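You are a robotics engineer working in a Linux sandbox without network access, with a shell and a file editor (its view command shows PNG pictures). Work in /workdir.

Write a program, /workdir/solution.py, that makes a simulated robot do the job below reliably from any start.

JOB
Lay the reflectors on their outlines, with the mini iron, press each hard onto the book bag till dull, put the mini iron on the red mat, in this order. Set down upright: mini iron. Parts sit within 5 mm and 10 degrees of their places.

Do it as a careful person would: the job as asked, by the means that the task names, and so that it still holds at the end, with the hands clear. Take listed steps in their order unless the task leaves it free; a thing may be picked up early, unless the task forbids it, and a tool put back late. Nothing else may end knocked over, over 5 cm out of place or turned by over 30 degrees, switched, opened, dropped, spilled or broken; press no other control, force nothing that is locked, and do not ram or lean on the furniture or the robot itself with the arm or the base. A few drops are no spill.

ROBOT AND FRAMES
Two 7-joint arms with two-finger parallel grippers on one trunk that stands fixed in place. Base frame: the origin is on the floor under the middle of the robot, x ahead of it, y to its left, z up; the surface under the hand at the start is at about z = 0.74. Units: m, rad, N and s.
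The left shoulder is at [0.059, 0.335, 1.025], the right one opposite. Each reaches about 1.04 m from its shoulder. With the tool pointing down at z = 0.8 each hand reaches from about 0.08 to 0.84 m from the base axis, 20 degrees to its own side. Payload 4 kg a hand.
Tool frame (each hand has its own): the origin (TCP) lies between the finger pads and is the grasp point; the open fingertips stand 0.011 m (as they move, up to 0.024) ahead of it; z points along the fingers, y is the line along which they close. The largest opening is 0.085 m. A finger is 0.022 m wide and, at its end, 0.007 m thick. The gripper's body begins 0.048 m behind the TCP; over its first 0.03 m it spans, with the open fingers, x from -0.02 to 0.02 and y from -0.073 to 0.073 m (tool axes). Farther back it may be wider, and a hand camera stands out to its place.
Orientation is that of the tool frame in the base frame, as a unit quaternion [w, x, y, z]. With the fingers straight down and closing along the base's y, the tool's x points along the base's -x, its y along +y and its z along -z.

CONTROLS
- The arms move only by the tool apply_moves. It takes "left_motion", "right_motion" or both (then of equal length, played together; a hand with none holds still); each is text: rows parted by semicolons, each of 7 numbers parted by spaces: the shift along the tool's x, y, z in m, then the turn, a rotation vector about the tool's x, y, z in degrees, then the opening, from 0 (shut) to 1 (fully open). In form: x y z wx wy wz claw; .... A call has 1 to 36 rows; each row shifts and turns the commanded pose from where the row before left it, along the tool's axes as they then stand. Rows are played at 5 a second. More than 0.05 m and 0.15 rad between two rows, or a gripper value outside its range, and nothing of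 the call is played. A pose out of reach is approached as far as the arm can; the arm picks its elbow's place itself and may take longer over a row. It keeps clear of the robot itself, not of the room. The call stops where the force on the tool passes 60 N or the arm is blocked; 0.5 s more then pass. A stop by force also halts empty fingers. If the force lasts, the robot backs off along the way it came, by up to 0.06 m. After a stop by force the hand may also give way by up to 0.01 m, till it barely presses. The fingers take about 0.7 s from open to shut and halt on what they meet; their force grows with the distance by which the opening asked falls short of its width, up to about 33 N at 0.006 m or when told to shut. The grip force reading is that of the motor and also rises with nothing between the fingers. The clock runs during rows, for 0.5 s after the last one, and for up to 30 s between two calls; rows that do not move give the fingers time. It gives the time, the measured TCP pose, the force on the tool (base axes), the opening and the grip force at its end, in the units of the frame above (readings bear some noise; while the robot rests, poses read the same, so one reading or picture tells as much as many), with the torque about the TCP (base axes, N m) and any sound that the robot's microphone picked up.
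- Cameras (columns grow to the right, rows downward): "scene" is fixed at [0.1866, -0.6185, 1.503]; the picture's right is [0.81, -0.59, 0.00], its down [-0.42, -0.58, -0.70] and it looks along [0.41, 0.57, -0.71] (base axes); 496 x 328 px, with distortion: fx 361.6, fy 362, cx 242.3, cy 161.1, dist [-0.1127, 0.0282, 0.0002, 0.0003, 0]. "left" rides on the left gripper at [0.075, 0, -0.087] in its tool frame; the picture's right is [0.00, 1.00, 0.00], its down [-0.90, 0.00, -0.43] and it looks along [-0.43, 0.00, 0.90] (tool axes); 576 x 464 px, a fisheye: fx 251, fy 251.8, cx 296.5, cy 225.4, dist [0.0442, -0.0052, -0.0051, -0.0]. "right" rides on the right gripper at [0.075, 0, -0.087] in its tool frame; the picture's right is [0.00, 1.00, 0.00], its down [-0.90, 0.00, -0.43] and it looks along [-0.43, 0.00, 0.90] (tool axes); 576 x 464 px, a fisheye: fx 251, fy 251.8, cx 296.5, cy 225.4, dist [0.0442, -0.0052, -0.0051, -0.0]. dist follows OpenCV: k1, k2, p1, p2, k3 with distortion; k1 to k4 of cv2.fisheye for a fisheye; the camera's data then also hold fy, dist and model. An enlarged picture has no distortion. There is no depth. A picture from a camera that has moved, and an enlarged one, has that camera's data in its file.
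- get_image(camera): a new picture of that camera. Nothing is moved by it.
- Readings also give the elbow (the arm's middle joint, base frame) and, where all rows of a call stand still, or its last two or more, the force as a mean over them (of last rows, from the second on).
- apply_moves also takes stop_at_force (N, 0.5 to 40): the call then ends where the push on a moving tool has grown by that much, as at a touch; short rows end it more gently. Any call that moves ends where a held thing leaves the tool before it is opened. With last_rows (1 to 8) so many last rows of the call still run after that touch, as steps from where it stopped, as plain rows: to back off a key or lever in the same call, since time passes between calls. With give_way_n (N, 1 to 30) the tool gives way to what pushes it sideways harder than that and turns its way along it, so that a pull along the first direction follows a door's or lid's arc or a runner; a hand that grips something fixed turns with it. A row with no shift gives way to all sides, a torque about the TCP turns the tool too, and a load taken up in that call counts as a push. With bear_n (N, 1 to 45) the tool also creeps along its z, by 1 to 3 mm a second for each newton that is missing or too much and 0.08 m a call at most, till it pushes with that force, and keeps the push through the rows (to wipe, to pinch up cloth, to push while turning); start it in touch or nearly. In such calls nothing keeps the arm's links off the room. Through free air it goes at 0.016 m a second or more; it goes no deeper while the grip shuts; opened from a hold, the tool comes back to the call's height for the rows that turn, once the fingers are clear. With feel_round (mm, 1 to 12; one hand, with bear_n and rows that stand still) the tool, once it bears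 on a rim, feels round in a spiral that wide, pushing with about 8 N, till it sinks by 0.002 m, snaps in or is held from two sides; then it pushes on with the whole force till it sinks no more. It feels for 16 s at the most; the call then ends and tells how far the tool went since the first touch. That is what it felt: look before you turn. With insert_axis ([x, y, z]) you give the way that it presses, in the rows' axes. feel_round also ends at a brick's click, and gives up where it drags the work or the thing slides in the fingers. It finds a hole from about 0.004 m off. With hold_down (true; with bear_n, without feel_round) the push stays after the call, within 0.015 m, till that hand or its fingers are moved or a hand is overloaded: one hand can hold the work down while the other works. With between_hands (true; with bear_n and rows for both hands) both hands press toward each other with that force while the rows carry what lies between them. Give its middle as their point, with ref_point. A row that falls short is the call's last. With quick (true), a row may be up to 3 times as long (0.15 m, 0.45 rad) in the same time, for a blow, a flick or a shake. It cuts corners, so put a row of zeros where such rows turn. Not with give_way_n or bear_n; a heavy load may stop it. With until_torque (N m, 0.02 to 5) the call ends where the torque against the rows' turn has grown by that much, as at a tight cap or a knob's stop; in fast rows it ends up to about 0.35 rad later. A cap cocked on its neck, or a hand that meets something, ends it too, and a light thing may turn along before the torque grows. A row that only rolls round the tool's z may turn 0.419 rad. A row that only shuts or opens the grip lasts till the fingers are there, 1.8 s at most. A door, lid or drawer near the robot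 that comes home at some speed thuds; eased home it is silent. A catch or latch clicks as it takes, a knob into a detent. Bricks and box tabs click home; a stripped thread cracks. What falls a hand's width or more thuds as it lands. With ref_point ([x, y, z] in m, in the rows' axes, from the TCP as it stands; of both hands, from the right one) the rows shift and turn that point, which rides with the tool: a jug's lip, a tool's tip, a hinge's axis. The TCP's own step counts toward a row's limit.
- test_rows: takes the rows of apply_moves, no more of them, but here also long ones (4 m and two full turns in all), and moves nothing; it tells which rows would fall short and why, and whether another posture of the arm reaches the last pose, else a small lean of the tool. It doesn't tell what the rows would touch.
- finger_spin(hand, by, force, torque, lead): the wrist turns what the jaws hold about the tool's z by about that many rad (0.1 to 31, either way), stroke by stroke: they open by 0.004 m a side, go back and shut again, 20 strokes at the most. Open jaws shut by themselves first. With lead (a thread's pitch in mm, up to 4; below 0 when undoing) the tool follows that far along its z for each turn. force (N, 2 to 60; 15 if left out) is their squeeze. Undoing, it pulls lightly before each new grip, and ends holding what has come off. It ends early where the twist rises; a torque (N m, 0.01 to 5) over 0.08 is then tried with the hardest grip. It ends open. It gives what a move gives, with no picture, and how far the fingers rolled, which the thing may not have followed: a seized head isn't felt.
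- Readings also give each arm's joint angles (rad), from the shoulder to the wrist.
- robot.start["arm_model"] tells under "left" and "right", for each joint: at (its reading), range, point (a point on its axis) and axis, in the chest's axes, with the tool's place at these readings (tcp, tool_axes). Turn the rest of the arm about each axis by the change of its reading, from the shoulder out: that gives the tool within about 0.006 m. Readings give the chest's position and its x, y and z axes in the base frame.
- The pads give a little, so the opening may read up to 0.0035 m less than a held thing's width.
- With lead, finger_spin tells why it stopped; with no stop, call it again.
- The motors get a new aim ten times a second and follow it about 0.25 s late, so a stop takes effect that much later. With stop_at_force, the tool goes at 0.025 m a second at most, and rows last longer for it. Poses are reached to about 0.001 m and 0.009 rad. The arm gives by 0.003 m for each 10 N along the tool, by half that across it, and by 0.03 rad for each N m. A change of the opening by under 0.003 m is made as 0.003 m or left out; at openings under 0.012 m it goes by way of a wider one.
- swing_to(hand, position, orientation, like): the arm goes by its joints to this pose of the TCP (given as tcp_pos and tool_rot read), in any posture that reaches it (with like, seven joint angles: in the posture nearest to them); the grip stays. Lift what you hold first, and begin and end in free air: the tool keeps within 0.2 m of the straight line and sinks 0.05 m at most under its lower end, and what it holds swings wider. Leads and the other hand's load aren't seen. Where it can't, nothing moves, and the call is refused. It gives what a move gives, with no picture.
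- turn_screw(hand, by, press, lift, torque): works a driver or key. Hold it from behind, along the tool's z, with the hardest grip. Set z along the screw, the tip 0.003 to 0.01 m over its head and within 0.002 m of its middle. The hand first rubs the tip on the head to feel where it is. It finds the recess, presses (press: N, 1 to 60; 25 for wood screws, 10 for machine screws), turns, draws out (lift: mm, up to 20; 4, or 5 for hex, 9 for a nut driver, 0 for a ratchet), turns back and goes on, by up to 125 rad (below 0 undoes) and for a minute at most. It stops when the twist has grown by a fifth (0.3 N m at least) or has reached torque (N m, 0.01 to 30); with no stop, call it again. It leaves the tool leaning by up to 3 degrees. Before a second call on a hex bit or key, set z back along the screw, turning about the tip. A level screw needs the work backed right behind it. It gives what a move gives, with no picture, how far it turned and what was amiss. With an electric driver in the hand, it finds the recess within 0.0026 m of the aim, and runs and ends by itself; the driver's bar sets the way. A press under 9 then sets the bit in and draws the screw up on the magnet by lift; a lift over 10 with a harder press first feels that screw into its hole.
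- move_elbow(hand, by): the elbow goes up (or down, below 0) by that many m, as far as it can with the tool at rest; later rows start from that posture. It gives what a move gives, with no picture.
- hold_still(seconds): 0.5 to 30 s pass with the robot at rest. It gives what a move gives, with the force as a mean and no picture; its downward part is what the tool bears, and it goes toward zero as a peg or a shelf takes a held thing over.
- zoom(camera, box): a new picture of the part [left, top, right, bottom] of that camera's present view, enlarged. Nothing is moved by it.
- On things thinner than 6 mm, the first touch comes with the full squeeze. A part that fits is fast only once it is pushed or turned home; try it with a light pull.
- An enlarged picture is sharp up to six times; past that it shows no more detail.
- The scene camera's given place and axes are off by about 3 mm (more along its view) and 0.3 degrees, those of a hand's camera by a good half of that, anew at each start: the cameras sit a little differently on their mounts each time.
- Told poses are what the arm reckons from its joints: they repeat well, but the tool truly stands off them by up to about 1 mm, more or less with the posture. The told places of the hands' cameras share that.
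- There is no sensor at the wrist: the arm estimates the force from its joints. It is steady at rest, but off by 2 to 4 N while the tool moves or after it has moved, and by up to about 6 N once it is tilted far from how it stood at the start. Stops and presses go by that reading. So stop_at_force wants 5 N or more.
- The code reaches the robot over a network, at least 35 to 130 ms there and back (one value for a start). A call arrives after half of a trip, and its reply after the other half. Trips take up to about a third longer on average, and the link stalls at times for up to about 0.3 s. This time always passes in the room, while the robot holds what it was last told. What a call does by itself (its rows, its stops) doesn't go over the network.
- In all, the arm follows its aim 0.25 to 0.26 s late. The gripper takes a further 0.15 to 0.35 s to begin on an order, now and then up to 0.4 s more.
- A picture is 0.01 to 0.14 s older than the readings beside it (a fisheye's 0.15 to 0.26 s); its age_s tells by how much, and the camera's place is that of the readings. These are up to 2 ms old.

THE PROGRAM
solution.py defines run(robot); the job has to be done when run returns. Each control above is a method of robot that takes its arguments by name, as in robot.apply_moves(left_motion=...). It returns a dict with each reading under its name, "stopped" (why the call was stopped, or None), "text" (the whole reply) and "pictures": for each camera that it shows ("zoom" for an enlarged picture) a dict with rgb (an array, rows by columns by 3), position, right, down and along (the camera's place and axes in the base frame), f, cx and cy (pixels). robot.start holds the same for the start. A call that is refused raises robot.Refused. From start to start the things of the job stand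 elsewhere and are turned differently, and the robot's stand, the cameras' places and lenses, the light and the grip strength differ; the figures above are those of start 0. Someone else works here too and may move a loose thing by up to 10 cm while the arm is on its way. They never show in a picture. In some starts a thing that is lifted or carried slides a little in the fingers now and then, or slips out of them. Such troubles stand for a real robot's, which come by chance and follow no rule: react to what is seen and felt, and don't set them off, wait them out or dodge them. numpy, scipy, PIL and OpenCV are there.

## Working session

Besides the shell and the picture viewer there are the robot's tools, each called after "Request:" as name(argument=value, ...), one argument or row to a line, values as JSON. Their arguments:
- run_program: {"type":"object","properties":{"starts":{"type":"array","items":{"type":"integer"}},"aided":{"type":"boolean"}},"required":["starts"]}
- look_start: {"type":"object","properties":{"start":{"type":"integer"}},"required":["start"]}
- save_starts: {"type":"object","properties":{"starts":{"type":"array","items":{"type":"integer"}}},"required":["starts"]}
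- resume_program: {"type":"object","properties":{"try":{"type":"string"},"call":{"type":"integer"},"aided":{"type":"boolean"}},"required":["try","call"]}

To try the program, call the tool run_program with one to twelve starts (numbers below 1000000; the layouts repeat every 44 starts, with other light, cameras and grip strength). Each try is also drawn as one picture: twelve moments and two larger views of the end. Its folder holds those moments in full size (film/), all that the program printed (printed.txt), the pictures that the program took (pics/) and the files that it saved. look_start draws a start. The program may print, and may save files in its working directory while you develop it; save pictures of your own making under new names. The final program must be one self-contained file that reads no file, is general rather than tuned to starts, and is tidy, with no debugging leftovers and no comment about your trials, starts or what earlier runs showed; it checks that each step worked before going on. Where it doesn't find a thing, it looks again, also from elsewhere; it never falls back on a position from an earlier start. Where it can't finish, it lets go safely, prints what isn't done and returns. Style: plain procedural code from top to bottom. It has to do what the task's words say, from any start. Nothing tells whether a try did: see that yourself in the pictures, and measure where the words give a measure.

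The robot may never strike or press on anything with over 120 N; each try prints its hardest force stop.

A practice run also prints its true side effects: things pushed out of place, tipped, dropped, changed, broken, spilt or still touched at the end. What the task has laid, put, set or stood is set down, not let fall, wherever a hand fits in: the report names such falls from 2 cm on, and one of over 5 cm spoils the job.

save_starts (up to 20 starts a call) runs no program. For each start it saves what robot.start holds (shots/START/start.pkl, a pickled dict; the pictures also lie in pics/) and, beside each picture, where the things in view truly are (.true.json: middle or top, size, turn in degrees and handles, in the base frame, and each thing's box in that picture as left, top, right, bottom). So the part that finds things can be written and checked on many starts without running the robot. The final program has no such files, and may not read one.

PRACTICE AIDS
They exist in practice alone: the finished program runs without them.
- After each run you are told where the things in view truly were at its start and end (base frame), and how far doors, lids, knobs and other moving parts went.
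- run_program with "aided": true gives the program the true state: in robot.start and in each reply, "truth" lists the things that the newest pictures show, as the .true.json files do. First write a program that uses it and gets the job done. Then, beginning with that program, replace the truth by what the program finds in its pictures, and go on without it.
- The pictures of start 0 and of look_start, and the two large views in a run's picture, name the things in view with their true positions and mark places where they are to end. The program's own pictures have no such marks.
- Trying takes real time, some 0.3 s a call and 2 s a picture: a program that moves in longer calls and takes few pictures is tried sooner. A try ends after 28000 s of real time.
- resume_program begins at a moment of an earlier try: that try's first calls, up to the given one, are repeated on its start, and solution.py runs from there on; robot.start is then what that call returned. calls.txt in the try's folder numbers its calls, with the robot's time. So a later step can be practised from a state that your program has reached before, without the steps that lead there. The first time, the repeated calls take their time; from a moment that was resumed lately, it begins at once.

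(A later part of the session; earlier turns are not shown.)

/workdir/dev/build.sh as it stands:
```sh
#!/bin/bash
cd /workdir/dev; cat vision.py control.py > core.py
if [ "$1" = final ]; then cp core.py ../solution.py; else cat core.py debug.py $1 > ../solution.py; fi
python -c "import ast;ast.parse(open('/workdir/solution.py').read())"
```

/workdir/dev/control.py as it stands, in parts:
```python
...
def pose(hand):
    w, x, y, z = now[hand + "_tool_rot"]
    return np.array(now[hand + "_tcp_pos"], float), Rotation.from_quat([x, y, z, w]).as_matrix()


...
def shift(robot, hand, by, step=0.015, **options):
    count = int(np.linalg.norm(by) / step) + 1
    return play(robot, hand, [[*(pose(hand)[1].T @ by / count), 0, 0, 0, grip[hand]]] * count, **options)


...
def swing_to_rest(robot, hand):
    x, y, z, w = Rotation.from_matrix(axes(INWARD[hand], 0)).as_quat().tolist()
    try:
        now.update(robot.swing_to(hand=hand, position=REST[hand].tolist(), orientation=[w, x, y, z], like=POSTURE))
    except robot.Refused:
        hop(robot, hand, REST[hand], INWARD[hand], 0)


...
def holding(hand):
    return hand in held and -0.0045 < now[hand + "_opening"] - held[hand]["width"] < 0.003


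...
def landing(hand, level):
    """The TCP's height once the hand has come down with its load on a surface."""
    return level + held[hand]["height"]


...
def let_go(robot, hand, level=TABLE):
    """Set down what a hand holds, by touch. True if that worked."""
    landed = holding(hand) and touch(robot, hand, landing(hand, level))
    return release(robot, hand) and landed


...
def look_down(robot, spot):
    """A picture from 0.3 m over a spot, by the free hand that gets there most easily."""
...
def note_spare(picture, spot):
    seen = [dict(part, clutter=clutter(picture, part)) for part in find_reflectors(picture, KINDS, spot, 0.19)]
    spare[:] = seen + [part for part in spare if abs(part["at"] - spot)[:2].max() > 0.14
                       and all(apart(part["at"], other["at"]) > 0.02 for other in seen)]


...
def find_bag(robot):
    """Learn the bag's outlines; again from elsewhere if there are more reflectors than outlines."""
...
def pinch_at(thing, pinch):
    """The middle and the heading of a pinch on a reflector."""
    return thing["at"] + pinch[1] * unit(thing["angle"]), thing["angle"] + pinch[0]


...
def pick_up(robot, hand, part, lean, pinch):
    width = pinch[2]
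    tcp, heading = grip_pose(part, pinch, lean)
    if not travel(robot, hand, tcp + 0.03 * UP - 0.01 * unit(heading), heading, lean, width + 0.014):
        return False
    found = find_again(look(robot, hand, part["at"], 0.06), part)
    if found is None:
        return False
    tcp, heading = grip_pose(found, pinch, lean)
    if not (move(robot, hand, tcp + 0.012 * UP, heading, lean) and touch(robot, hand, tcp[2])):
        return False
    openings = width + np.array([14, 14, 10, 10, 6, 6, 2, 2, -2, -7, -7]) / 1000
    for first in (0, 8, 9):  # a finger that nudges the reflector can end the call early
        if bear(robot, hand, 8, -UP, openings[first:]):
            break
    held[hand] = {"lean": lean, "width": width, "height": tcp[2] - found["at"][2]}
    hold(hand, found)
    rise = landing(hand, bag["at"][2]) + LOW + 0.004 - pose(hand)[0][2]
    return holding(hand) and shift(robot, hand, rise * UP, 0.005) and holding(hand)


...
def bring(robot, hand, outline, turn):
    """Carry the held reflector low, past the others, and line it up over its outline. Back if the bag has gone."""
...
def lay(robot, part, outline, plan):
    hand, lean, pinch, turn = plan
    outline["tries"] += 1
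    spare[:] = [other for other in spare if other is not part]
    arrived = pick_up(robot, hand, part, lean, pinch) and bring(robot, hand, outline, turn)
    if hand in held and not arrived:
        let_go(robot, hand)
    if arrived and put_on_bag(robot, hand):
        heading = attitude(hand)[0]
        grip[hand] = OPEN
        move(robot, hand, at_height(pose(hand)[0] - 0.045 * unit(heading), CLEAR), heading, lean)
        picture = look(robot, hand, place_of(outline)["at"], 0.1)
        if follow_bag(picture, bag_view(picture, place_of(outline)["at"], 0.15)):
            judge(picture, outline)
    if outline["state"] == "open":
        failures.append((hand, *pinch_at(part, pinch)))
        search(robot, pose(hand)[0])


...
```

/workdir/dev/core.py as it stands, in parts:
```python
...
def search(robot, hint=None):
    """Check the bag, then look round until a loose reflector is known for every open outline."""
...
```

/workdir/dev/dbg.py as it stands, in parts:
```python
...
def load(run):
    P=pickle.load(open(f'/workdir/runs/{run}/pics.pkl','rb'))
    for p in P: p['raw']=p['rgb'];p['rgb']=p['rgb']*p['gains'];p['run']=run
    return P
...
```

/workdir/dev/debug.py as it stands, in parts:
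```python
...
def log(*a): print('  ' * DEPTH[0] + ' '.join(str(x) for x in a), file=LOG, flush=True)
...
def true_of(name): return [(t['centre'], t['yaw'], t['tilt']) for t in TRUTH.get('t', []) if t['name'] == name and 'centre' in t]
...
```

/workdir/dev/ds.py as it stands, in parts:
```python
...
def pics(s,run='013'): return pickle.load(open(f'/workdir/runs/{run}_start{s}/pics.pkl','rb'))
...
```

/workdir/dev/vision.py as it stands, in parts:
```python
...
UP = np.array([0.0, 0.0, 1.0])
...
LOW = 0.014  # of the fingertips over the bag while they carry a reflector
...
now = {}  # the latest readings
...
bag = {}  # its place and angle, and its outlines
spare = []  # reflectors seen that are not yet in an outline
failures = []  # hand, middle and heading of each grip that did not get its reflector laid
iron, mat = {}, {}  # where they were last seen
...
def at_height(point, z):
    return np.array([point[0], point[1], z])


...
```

```bash
cd /workdir/dev; f=../runs/037_start75/log.txt; sed -n 226,242p $f | sed 's/  */ /g; s/ q \[[^]]*\]//' | cut -c1-190; echo ...;  sed -n 268,290p $f | sed 's/  */ /g; s/ q \[[^]]*\]//' | cut -c1-190; for r in ../runs/0[23]*_start75; do echo $r $(grep "follow_bag" $r/log.txt | tail -1 | sed 's/.*>\[(//'); done; cat ../runs/037_start75/printed.txt
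```

```text
 > pick_up [, left, <dot [0.5233 0.3103 0.76 ] 90.2 m1.00>, 0, [180, 0, 0.038, 0]]
 # 113 t=219.0 apply right [0.4201, -0.3804, 0.9799] o 0.0852 F [0.9, -0.3, -1.0] 
 # 114 t=220.8 apply left [0.5231, 0.3206, 0.8798] o 0.0524 F [-0.1, 0.0, -0.3] 
 # 115 t=222.1 apply left [0.5228, 0.3194, 0.8136] o 0.0524 F [-0.4, -1.5, -0.8] 
 # 116 zoom {'camera': 'left', 'box': [203, 129, 388, 314]} pic 21 pick_up
 < find_again <dot [0.5228 0.3094 0.7601] 90.0 m1.00> <dot [0.5233 0.3103 0.76 ] 90.2 m1.00>([0.522, 0.31, 0.757], -90.0, 0)
 # 117 t=223.4 apply left [0.5228, 0.3104, 0.795] o 0.0524 F [-0.6, -0.5, -1.1] 
 # 118 t=225.8 apply left [0.5235, 0.3089, 0.7705] o 0.0524 F [-1.3, 0.0, 0.4] {'stop_at_force': 6} stopped in row 9 (left hand): the force on the tool changed by as much as was asked; the c
 # 119 t=229.0 apply left [0.5236, 0.3093, 0.7725] o 0.0376 F [-3.0, 0.6, 7.7] {'bear_n': 8} 
 # 120 t=230.9 apply left [0.5237, 0.3098, 0.7999] o 0.0376 F [-0.7, -0.6, -1.6] 
 < pick_up True 
 > bring [, left, <O dot [0.616 0.083] open t1 p0 miss 0.0 shine 0.00>, 240]
 TROUBLE drop <dot [0.5229 0.3099 0.7875] 90.0 m0.00>
 # 121 t=232.7 apply left [0.5236, 0.3098, 0.7998] o 0.0464 F [-0.7, -0.6, -1.5] 
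 # 122 t=234.3 apply left [0.5236, 0.3098, 0.7998] o 0.0316 F [-0.6, -0.5, -1.5] 
 < bring False 
 > let_go [, left]
...
 > pick_up [, left, <dot [0.5249 0.3112 0.7585] 90.0 m1.00>, 0, [210, 0, 0.038, 20]]
 # 132 t=262.5 apply left [0.5197, 0.3206, 0.8796] o 0.0524 F [-1.4, -0.8, -1.4] 
 # 133 t=263.9 apply left [0.5196, 0.3196, 0.8118] o 0.0524 F [-1.4, 0.3, -0.1] 
 # 134 zoom {'camera': 'left', 'box': [203, 127, 389, 313]} pic 24 pick_up
 < find_again <dot [0.5243 0.3101 0.76 ] 90.0 m1.00> <dot [0.5249 0.3112 0.7585] 90.0 m1.00>([0.523, 0.31, 0.757], -90.0, 0)
 # 135 t=265.2 apply left [0.5247, 0.3103, 0.7953] o 0.0524 F [-1.2, -1.0, -0.5] 
 # 136 t=267.6 apply left [0.5247, 0.3105, 0.7702] o 0.0524 F [-1.1, -1.0, 1.5] {'stop_at_force': 6} stopped in row 9 (left hand): the force on the tool changed by as much as was asked; the 
 # 137 t=269.8 apply left [0.5229, 0.3093, 0.7719] o 0.042 F [-1.8, -0.5, 0.5] {'bear_n': 8} stopped in row 6 (left hand): the held thing left the tool; the commanded pose is now the measure
 # 138 t=271.8 apply left [0.5229, 0.3088, 0.772] o 0.0408 F [-3.9, 0.0, 7.2] {'bear_n': 8} 
 # 139 t=273.8 apply left [0.5208, 0.3077, 0.798] o 0.0404 F [-2.7, -3.0, -16.4] 
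 < pick_up True 
 > bring [, left, <O dot [0.615 0.084] open t2 p0 miss 0.0 shine 0.00>, 240]
 # 140 t=275.9 apply left [0.5284, 0.1881, 0.8029] o 0.0312 F [-0.6, -0.2, -0.4] stopped in row 9 (left hand): the held thing left the tool; the commanded pose is now the measured one
 < bring False 
 > let_go [, left]
 # 141 t=278.7 apply left [0.5282, 0.188, 0.8028] o 0.0501 F [-1.5, -0.3, -0.5] 
 # 142 t=279.9 apply left [0.5282, 0.1881, 0.8332] o 0.0501 F [-1.0, -1.7, -1.2] 
 < let_go False 
 > search [, [0.5282 0.1881 0.8332]]
 # 143 t=281.2 apply left [0.5281, 0.1877, 0.8803] o 0.0852 F [-1.0, -1.7, -1.2] 
 # 144 t=284.6 apply left [0.5275, -0.0319, 0.9688] o 0.0852 F [-0.7, -0.8, 0.5] 
 # 145 zoom {'camera': 'left', 'box': [155, 0, 438, 283]} pic 25 look_down
 < follow_bag True <bag [ 0.6137 -0.1169 0.7678] 94.6 lllloooo>[([0.628, -0.115, 0.756], -86.0, 0)]
../runs/023_start75 [0.606, -0.028, 0.756], -90.0, 0)]
../runs/034_start75 [0.606, -0.028, 0.756], -90.0, 0)]
../runs/037_start75 [0.63, -0.114, 0.756], -86.0, 0)]
All reflectors are pressed on, and the iron is on its mat.
```

```bash
cd /workdir/dev; cat > ev10.py <<'E'
import re,glob,os,sys,collections,numpy as np
R=[]
for d in sorted(sum([glob.glob(f'/workdir/runs/{p}_start*') for p in sys.argv[1:]],[])):
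    f=d+'/log.txt'
    if not os.path.exists(f): continue
    L=open(f).read().split('\n'); cur=None
    for i,l in enumerate(L):
        m=re.search(r'> pick_up \[, (\w+), <(\w+) .*>, (-?\d+), \[(.*)\]\]',l)
        if m: cur=(m.group(2),[float(v) for v in m.group(4).split(', ')],int(m.group(3))); last=None; bore=False
        if cur and ' apply ' in l:
            m=re.search(r' o ([\d.]+) F \[([^]]*)\]',l)
            if bore and 'bear_n' not in l and last is None: last=(float(m.group(1)),eval(m.group(2)),'stopped' in l)
            bore=bore or 'bear_n' in l
        m=re.search(r'< pick_up (\w+)',l)
        if m and cur:
            if last:
                res='pickfail'
                if m.group(1)=='True':
                    res='?'
                    for k in L[i:i+60]:
                        if 'TROUBLE' in k: res='inj'; break
                        if '< bring' in k: res=k.split()[2]; break
                R.append((d[-12:],i+1,cur[0],cur[1][2],cur[1][0],cur[2],round(1000*(last[0]-cur[1][2]),1),last[1],res))
            cur=None
print(len(R))
for key in sorted({(r[2],r[3]) for r in R}):
    a=np.array([[r[6],r[7][2],np.hypot(*r[7][:2])] for r in R if (r[2],r[3])==key and r[8]=='True'])
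    if len(a): print(key,len(a),'open',np.percentile(a[:,0],[0,1,50,99,100]).round(1),'Fz',np.percentile(a[:,1],[0,1,50,99,100]).round(1),'Fxy',np.percentile(a[:,2],[50,99,100]).round(1))
for r in R:
    if r[7][2]<-4.5 or r[6]>1.0: print(r)
E
python ev10.py 020 021 022 023 024 025 033 034 036 037
```

```text
771
('bar', 0.032) 135 open [-0.5 -0.5  0.   0.1  0.1] Fz [-3.9 -3.  -0.8  0.8  1.3] Fxy [1.3 2.9 3. ]
('bar', 0.08) 28 open [-0.6 -0.6 -0.   0.1  0.1] Fz [-3.9 -3.6 -0.8  1.1  1.2] Fxy [1.1 3.9 4. ]
('chevron', 0.028) 2 open [-0.3 -0.3 -0.2 -0.   0. ] Fz [-1.7 -1.7 -1.4 -1.  -1. ] Fxy [0.7 0.8 0.8]
('chevron', 0.056) 161 open [-1.3 -0.2  0.   0.4  0.4] Fz [-4.1 -3.6 -0.6  1.4  1.8] Fxy [1.2 3.4 4.2]
('dot', 0.038) 128 open [-1.3 -1.3 -0.4  0.2  0.2] Fz [-4.  -3.5 -0.6  1.2  1.7] Fxy [1.2 3.2 3.5]
('/024_start77', 113, 'chevron', 0.056, 180.0, 0, 1.3, (-0.5, -0.1, -1.0), 'inj')
('/036_start70', 189, 'bar', 0.032, 0.0, 0, -0.3, (-0.8, -3.9, -16.1), '?')
('/037_start68', 431, 'dot', 0.038, 270.0, 0, 3.2, (0.5, -0.6, 0.2), 'pickfail')
('/037_start75', 278, 'dot', 0.038, 210.0, 0, 2.4, (-2.7, -3.0, -16.4), 'False')
```

```bash
cd /workdir/dev; f=../runs/037_start68/log.txt; awk 'NR>235 && NR<720' $f | grep -E "> pick_up|bear_n|stop_at_force|< pick_up" | sed 's/  */ /g; s/ q \[[^]]*\]//; s/the force on the tool changed.*/F/; s/the held thing left.*/LEFT/; s/ (.* hand)//; s/t=[0-9.]* apply//; s/{.stop_at_force.: 6}//; s/{.bear_n.: 8}/B/; s/<dot[^>]*>//; s/stopped in//' | grep -v "< pick_up" | cut -c1-110 | head -56; python - <<'E'
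import pickle,numpy as np,cv2
P=pickle.load(open('/workdir/runs/037_start68/pics.pkl','rb'))
T=[cv2.resize(p['rgb'],(400,400)) for p in P if p['tag']=='pick_up'][7:10]
cv2.imwrite('/workdir/dev/t.png',np.hstack(T)[...,::-1])
E
```

```text
 > pick_up [, left, , 0, [300, 0, 0.038, 20]]
 # 124  left [0.5014, 0.1845, 0.7762] o 0.0524 F [-2.9, 1.4, 1.0]   row 7: F
 # 125  left [0.5042, 0.1824, 0.7789] o 0.032 F [-2.6, -1.6, 9.2] B 
 > pick_up [, left, , 0, [180, 0, 0.038, 0]]
 # 139  left [0.487, 0.1739, 0.7697] o 0.0524 F [-1.8, 1.3, 0.5]   row 7: F
 # 140  left [0.4902, 0.1738, 0.7709] o 0.044 F [0.5, 2.4, 0.8] B  row 3: LEFT
 # 141  left [0.4919, 0.1734, 0.7716] o 0.0412 F [-1.3, 3.2, 1.7] B  row 3: LEFT
 # 142  left [0.4919, 0.1734, 0.7716] o 0.0412 F [-3.6, 3.7, 9.3] B 
 > pick_up [, left, , 0, [270, 0, 0.038, 20]]
 # 156  left [0.4884, 0.1716, 0.7694] o 0.0524 F [-4.3, 1.4, 2.0]   row 7: F
 # 157  left [0.4892, 0.1711, 0.772] o 0.038 F [-3.5, 2.0, 8.0] B 
 > pick_up [, right, , 0, [0, 0, 0.038, 0]]
 # 173  right [0.4885, 0.1715, 0.7683] o 0.0524 F [-1.0, -0.4, 1.1]   row 6: F
 # 174  right [0.4897, 0.1717, 0.7691] o 0.0476 F [0.0, 0.7, -0.9] B  row 4: LEFT
 # 175  right [0.4956, 0.1722, 0.773] o 0.0332 F [4.5, -0.1, 7.3] B 
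 > pick_up [, left, , 0, [300, 0, 0.038, 20]]
 # 188  left [0.4871, 0.1727, 0.7766] o 0.052 F [-3.1, 0.5, 1.8]   row 5: F
 # 189  left [0.4905, 0.1678, 0.7789] o 0.032 F [-1.3, -4.5, 9.1] B 
 > pick_up [, right, , 0, [270, 0, 0.038, 20]]
 # 204  right [0.4874, 0.1747, 0.7681] o 0.0524 F [-0.2, -0.4, 0.0]   row 7: F
 # 205  right [0.4886, 0.175, 0.7704] o 0.038 F [-2.3, -3.9, 8.1] B 
 > pick_up [, left, , 0, [240, 0, 0.038, 20]]
 # 219  left [0.4853, 0.179, 0.7763] o 0.0524 F [-2.6, 0.5, 1.4]   row 5: F
 # 220  left [0.4888, 0.1817, 0.7792] o 0.032 F [-1.6, 6.4, 7.7] B 
 > pick_up [, right, , 0, [300, 0, 0.038, 20]]
 # 235  right [0.4858, 0.1774, 0.7751] o 0.0524 F [-0.3, -1.6, -0.7]   row 5: F
 # 236  right [0.4899, 0.1732, 0.7773] o 0.0328 F [0.8, -6.1, 7.4] B 
 > pick_up [, right, , 0, [240, 0, 0.038, 20]]
 # 250  right [0.4885, 0.179, 0.7747] o 0.0524 F [-0.3, -1.6, 2.9]   row 6: F
 # 251  right [0.49, 0.1818, 0.7771] o 0.0324 F [0.7, 3.5, 8.8] B 
 > pick_up [, left, , 0, [0, 0, 0.038, 0]]
 # 264  left [0.4884, 0.1753, 0.7695] o 0.052 F [-2.1, 0.3, 2.6]   row 7: F
 # 265  left [0.4915, 0.1748, 0.7715] o 0.0412 F [1.2, 1.5, 9.6] B 
 > pick_up [, left, , 0, [210, 0, 0.038, 20]]
 # 279  left [0.4872, 0.1782, 0.7766] o 0.052 F [-3.5, 0.7, 0.9]   row 5: F
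 # 280  left [0.4929, 0.1807, 0.7789] o 0.0328 F [2.4, 5.6, 7.4] B 
 > pick_up [, right, , 0, [330, 0, 0.038, 20]]
 # 295  right [0.4873, 0.1762, 0.775] o 0.0524 F [0.9, -0.5, -0.2]   row 5: F
 # 296  right [0.4929, 0.1732, 0.7776] o 0.0328 F [4.4, -3.4, 7.5] B 
 > pick_up [, left, <bar [0.6946 0.1466 0.7597] -0.2 m1.00>, 0, [0, -0.028, 0.032, 0]]
 # 309  left [0.667, 0.1469, 0.7706] o 0.0464 F [-3.7, 2.1, 0.3]   row 9: F
 # 310  left [0.6681, 0.1469, 0.7725] o 0.032 F [-3.0, 1.6, -0.3] B  row 8: LEFT
 # 311  left [0.6689, 0.1468, 0.7723] o 0.032 F [-5.3, 1.8, 7.9] B 
 > pick_up [, left, <bar [0.5337 0.0214 0.7694] 90.4 m1.00>, 0, [180, 0.028, 0.032, 0]]
 # 326  left [0.5331, 0.0511, 0.787] o 0.046 F [-3.5, 2.1, 1.1]   row 7: F
 # 327  left [0.5328, 0.0501, 0.7884] o 0.032 F [-5.2, 1.6, 8.1] B 
```

View /workdir/dev/t.png

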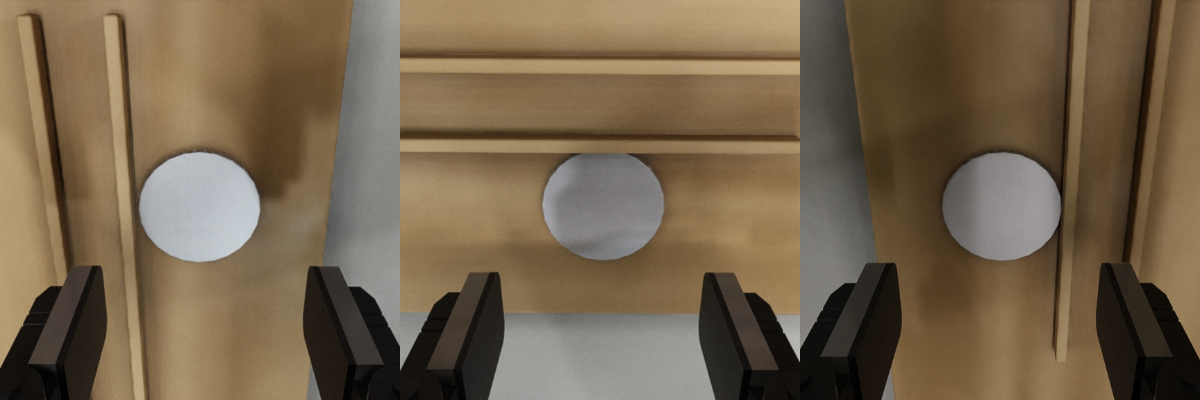

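```bash
cd /workdir/dev; f=../runs/037_start68/log.txt; grep -E -A4 "# (157|205) " $f | sed 's/  */ /g; s/ q \[[^]]*\]//' | cut -c1-200; grep -n -i "grip\b\|grip strength\|squeeze" ../runs/037_start68/calls.txt | head -3
```

```text
 # 157 t=332.9 apply left [0.4892, 0.1711, 0.772] o 0.038 F [-3.5, 2.0, 8.0] {'bear_n': 8} 
 # 158 t=333.8 apply left [0.4883, 0.1718, 0.7801] o 0.0216 F [-1.5, 1.0, 1.0] stopped in row 3 (left hand): the held thing left the tool; the commanded pose is now the measured one
 < pick_up False 
 > let_go [, left]
 # 159 t=336.0 apply left [0.4883, 0.172, 0.7799] o 0.05 F [-1.7, 1.0, 0.7] 
--
 # 205 t=461.8 apply right [0.4886, 0.175, 0.7704] o 0.038 F [-2.3, -3.9, 8.1] {'bear_n': 8} 
 # 206 t=463.2 apply right [0.4875, 0.1744, 0.7826] o 0.0412 F [0.5, -0.6, 0.2] stopped in row 5 (right hand): the held thing left the tool; the commanded pose is now the measured one
 < pick_up False 
 > let_go [, right]
 # 207 t=465.5 apply right [0.4874, 0.1742, 0.7823] o 0.0504 F [0.5, -0.8, -0.4] 
```

```bash
cd /workdir/dev; python - <<'E'
s=open('control.py').read()
old='''    rise = landing(hand, bag["at"][2]) + LOW + 0.004 - pose(hand)[0][2]
    return holding(hand) and shift(robot, hand, rise * UP, 0.005) and holding(hand)
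'''
new='''    for height in (pose(hand)[0][2] + 0.01, landing(hand, bag["at"][2]) + LOW + 0.004):
        lifted = holding(hand) and shift(robot, hand, (height - pose(hand)[0][2]) * UP, 0.005)
        if not lifted or now[hand + "_force"][2] < -8:  # a weight means that the fingers have caught a rail too
            return False
    return holding(hand)
'''
assert old in s; s=s.replace(old,new)
old='''    arrived = pick_up(robot, hand, part, lean, pinch) and bring(robot, hand, outline, turn)
'''
new='''    picked = pick_up(robot, hand, part, lean, pinch)
    arrived = picked and bring(robot, hand, outline, turn)
'''
assert old in s; s=s.replace(old,new)
old='''        failures.append((hand, *pinch_at(part, pinch)))
'''
new='''        if arrived or not picked:  # a slip on the way says nothing about the grip
            failures.append((hand, *pinch_at(part, pinch)))
'''
assert old in s; s=s.replace(old,new)
open('control.py','w').write(s)
s=open('vision.py').read()
s=s.replace("# hand, middle and heading of each grip that did not get its reflector laid","# hand, middle and heading of each grip that missed its reflector or laid it badly")
open('vision.py','w').write(s)
E
cat > exp3.py <<'E'

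# ---- experiment: oblique pinches on the dots, so that the fingers catch a rail
def do_job(robot):
    for hand in ("right", "left"): swing_to_rest(robot, hand)
    find_bag(robot)
    for turn in (210, 150, 195, 165, 205, 155, 200, 160):
        dots = [p for p in spare if p['kind'] == 'dot']
        if not dots: break
        part = dots[(turn // 5) % len(dots)]; pinch = (turn, 0, 0.038, 0)
        ok = pick_up(robot, 'left', part, 0, pinch)
        log('EXP', turn, ok, now['left_opening'], now['left_force'], true_of('reflector board'), true_of('book bag'))
        if 'left' in held: let_go(robot, 'left')
        note_spare(look_down(robot, at_height(part['at'], bag['at'][2])), part['at'])
    return []
E
./build.sh exp3.py
```

```text
(no output)
```

Request:
run_program(
  starts=[75,84],
  aided=true,
)

```text
start 75: the program ran to its end; ended at 255 s after 130 calls; force stops 0; side effects: none; picture: runs/038_start75/film.png
truly, at the start (base frame, m): book bag middle [0.604, -0.03, 0.756], turned -90.0 degrees; reflective chevron middle [0.607, 0.333, 0.757], turned -90.0 degrees; reflective chevron middle [0.607, 0.265, 0.757], turned -90.0 degrees; reflective chevron middle [0.607, 0.197, 0.757], turned -90.0 degrees; reflective dot middle [0.522, 0.31, 0.757], turned -90.0 degrees; reflective dot middle [0.522, 0.22, 0.757], turned -90.0 degrees; reflective bar middle [0.697, 0.333, 0.757], turned -90.0 degrees; reflective bar middle [0.697, 0.265, 0.757], turned -90.0 degrees; reflective bar middle [0.697, 0.197, 0.757], turned -90.0 degrees; mini iron middle [0.591, -0.32, 0.792], turned 0.0 degrees; red mat top [0.587, -0.32, 0.754], turned 0.0 degrees; mini iron slider middle [0.631, -0.32, 0.792], slid to 0.011 (shut 0.0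, open 0.011); red mat middle [0.587, -0.32, 0.751], turned 0.0 degrees; reflector board middle [0.607, -0.03, 0.748], turned -90.0 degrees
truly, at the end (base frame, m): book bag middle [0.604, -0.03, 0.756], turned -90.0 degrees; reflective chevron middle [0.607, 0.333, 0.757], turned -90.0 degrees; reflective chevron middle [0.607, 0.265, 0.757], turned -90.0 degrees; reflective chevron middle [0.607, 0.197, 0.757], turned -90.0 degrees; reflective dot middle [0.523, 0.31, 0.757], turned -92.0 degrees; reflective dot middle [0.522, 0.219, 0.757], turned -91.0 degrees; reflective bar middle [0.697, 0.333, 0.757], turned -90.0 degrees; reflective bar middle [0.697, 0.265, 0.757], turned -90.0 degrees; reflective bar middle [0.697, 0.197, 0.757], turned -90.0 degrees; mini iron middle [0.591, -0.32, 0.792], turned 0.0 degrees; red mat top [0.587, -0.32, 0.754], turned 0.0 degrees; mini iron slider middle [0.631, -0.32, 0.792], slid to 0.011 (shut 0.0, open 0.011); red mat middle [0.587, -0.32, 0.751], turned 0.0 degrees
truly, parts that move: mini iron slider slides from 0 (shut) to 11 (open) mm: 11 at the start, 11 to 11 on the way, 11 at the end
All reflectors are pressed on, and the iron is on its mat.

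start 84: the program ran to its end; ended at 253 s after 133 calls; force stops 0; side effects: none; picture: runs/038_start84/film.png
truly, at the start (base frame, m): book bag middle [0.604, -0.03, 0.756], turned -90.0 degrees; reflective chevron middle [0.607, 0.333, 0.757], turned -90.0 degrees; reflective chevron middle [0.607, 0.265, 0.757], turned -90.0 degrees; reflective chevron middle [0.607, 0.197, 0.757], turned -90.0 degrees; reflective dot middle [0.522, 0.31, 0.757], turned -90.0 degrees; reflective dot middle [0.522, 0.22, 0.757], turned -90.0 degrees; reflective bar middle [0.697, 0.333, 0.757], turned -90.0 degrees; reflective bar middle [0.697, 0.265, 0.757], turned -90.0 degrees; reflective bar middle [0.697, 0.197, 0.757], turned -90.0 degrees; mini iron middle [0.591, -0.32, 0.792], turned 0.0 degrees; red mat top [0.587, -0.32, 0.754], turned 0.0 degrees; mini iron slider middle [0.631, -0.32, 0.792], slid to 0.011 (shut 0.0, open 0.011); red mat middle [0.587, -0.32, 0.751], turned 0.0 degrees; reflector board middle [0.607, -0.03, 0.748], turned -90.0 degrees
truly, at the end (base frame, m): book bag middle [0.606, -0.029, 0.756], turned -90.0 degrees; reflective chevron middle [0.61, 0.334, 0.757], turned -90.0 degrees; reflective chevron middle [0.61, 0.266, 0.757], turned -90.0 degrees; reflective chevron middle [0.61, 0.198, 0.757], turned -90.0 degrees; reflective dot middle [0.528, 0.311, 0.757], turned -89.0 degrees; reflective dot middle [0.525, 0.221, 0.757], turned -90.0 degrees; reflective bar middle [0.7, 0.333, 0.757], turned -90.0 degrees; reflective bar middle [0.7, 0.265, 0.757], turned -90.0 degrees; reflective bar middle [0.7, 0.197, 0.757], turned -90.0 degrees; mini iron middle [0.591, -0.319, 0.792], turned 0.0 degrees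; red mat top [0.588, -0.319, 0.754], turned 0.0 degrees; mini iron slider middle [0.632, -0.319, 0.792], slid to 0.011 (shut 0.0, open 0.011); red mat middle [0.588, -0.319, 0.751], turned 0.0 degrees
truly, parts that move: mini iron slider slides from 0 (shut) to 11 (open) mm: 11 at the start, 11 to 11 on the way, 11 at the end
All reflectors are pressed on, and the iron is on its mat.
```

```bash
cd /workdir/dev; grep -h EXP ../runs/038_start*/log.txt | cut -c1-110; n=$(grep -n "EXP.*False" ../runs/038_start84/log.txt | head -1 | cut -d: -f1); sed -n "$((n-5)),+12p" ../runs/038_start84/log.txt | sed 's/  */ /g; s/ q \[[^]]*\]//' | cut -c1-130
```

```text
EXP 210 False 0.0408 [-1.9, -2.9, -15.6] [([0.607, -0.03, 0.748], -90.0, 0)] [([0.604, -0.03, 0.756], -90.0, 0
EXP 150 False 0.0416 [-2.1, -1.3, 10.6] [([0.607, -0.03, 0.748], -90.0, 0)] [([0.604, -0.03, 0.756], -90.0, 0)
EXP 195 True 0.0376 [-0.6, -0.2, -0.6] [([0.607, -0.03, 0.748], -90.0, 0)] [([0.604, -0.03, 0.756], -90.0, 0)]
EXP 165 True 0.0376 [-0.6, -0.3, -1.4] [([0.607, -0.03, 0.748], -90.0, 0)] [([0.604, -0.03, 0.756], -90.0, 0)]
EXP 205 False 0.0376 [2.0, -1.6, -10.3] [([0.607, -0.03, 0.748], -90.0, 0)] [([0.604, -0.03, 0.756], -90.0, 0)
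EXP 155 False 0.038 [2.7, -2.5, -13.6] [([0.607, -0.03, 0.748], -90.0, 0)] [([0.604, -0.03, 0.756], -90.0, 0)]
EXP 200 True 0.0376 [-1.5, -1.6, -1.4] [([0.607, -0.03, 0.748], -90.0, 0)] [([0.604, -0.03, 0.756], -90.0, 0)]
EXP 160 True 0.0376 [-0.7, -0.6, -2.0] [([0.607, -0.03, 0.748], -90.0, 0)] [([0.604, -0.03, 0.756], -90.0, 0)]
EXP 210 False 0.0403 [-1.2, -2.5, -13.6] [([0.606, -0.03, 0.748], -90.0, 0)] [([0.603, -0.03, 0.756], -90.0, 0
EXP 150 False 0.0407 [0.2, -1.1, -13.3] [([0.607, -0.03, 0.749], -90.0, 0)] [([0.604, -0.03, 0.757], -90.0, 0)
EXP 195 True 0.0374 [-0.5, -0.3, -0.9] [([0.607, -0.03, 0.748], -90.0, 0)] [([0.604, -0.03, 0.756], -90.0, 0)]
EXP 165 True 0.0374 [-0.7, -1.6, -1.1] [([0.607, -0.03, 0.748], -90.0, 0)] [([0.604, -0.03, 0.756], -90.0, 0)]
EXP 205 False 0.0374 [-0.2, 0.0, -14.6] [([0.607, -0.03, 0.748], -90.0, 0)] [([0.604, -0.03, 0.756], -90.0, 0)
EXP 155 False 0.0374 [0.6, -0.1, -13.4] [([0.609, -0.029, 0.748], -90.0, 0)] [([0.606, -0.029, 0.756], -90.0, 
EXP 200 True 0.0374 [-0.6, -0.4, -0.8] [([0.609, -0.029, 0.748], -90.0, 0)] [([0.606, -0.029, 0.756], -90.0, 0
EXP 160 True 0.0374 [0.1, -0.5, -1.4] [([0.609, -0.029, 0.748], -90.0, 0)] [([0.606, -0.029, 0.756], -90.0, 0)
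 # 15 t=28.2 apply left [0.5222, 0.3101, 0.7954] o 0.0526 F [-0.3, -1.0, 1.6] 
 # 16 t=30.6 apply left [0.5217, 0.3111, 0.7695] o 0.0526 F [-1.3, -0.8, 2.2] {'stop_at_force': 6} stopped in row 9 (left hand): t
 # 17 t=34.1 apply left [0.5217, 0.3095, 0.7711] o 0.0407 F [-2.4, 0.6, 8.7] {'bear_n': 8} 
 # 18 t=35.3 apply left [0.5205, 0.3093, 0.7715] o 0.0403 F [-1.2, -2.5, -13.6] 
< pick_up False 
EXP 210 False 0.0403 [-1.2, -2.5, -13.6] [([0.606, -0.03, 0.748], -90.0, 0)] [([0.603, -0.03, 0.756], -90.0, 0)]
> let_go [, left]
 # 19 t=36.6 apply left [0.5205, 0.3097, 0.7716] o 0.0392 F [-2.1, -0.5, -0.9] {'stop_at_force': 6} stopped in row 4 (left hand): 
 # 20 t=37.5 apply left [0.5205, 0.3096, 0.7718] o 0.0382 F [-2.0, -0.7, 0.9] {'stop_at_force': 6} stopped in row 2 (left hand): t
 # 21 t=39.5 apply left [0.5208, 0.3098, 0.7719] o 0.0504 F [0.2, 0.4, -0.5] 
 # 22 t=40.6 apply left [0.521, 0.3092, 0.8013] o 0.0504 F [0.5, -0.7, -1.3] 
< let_go True 
# 23 t=42.0 apply left [0.5211, 0.3093, 0.8807] o 0.0853 F [0.1, -0.3, -0.6] 
```

```bash
cd /workdir/dev; ./build.sh final; cp ../solution.py solution_039.py; cp vision.py vision_039.py; cp control.py control_039.py; awk 'length>120{print FILENAME": "FNR": "length}' ../solution.py; python -m pyflakes ../solution.py 2>&1 | head; diff solution_035.py ../solution.py | grep -c '^[<>]'; grep -n "open(\|truth\|pickle\|log(" ../solution.py
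```

```text
python3.13: No module named pyflakes
50
212:    gx, gy = np.gradient(cv2.GaussianBlur(np.log(image), (0, 0), 0.8))
332:    steep = np.hypot(*np.gradient(np.log(view["rgb"][..., 1] + 30))) > 0.045
```

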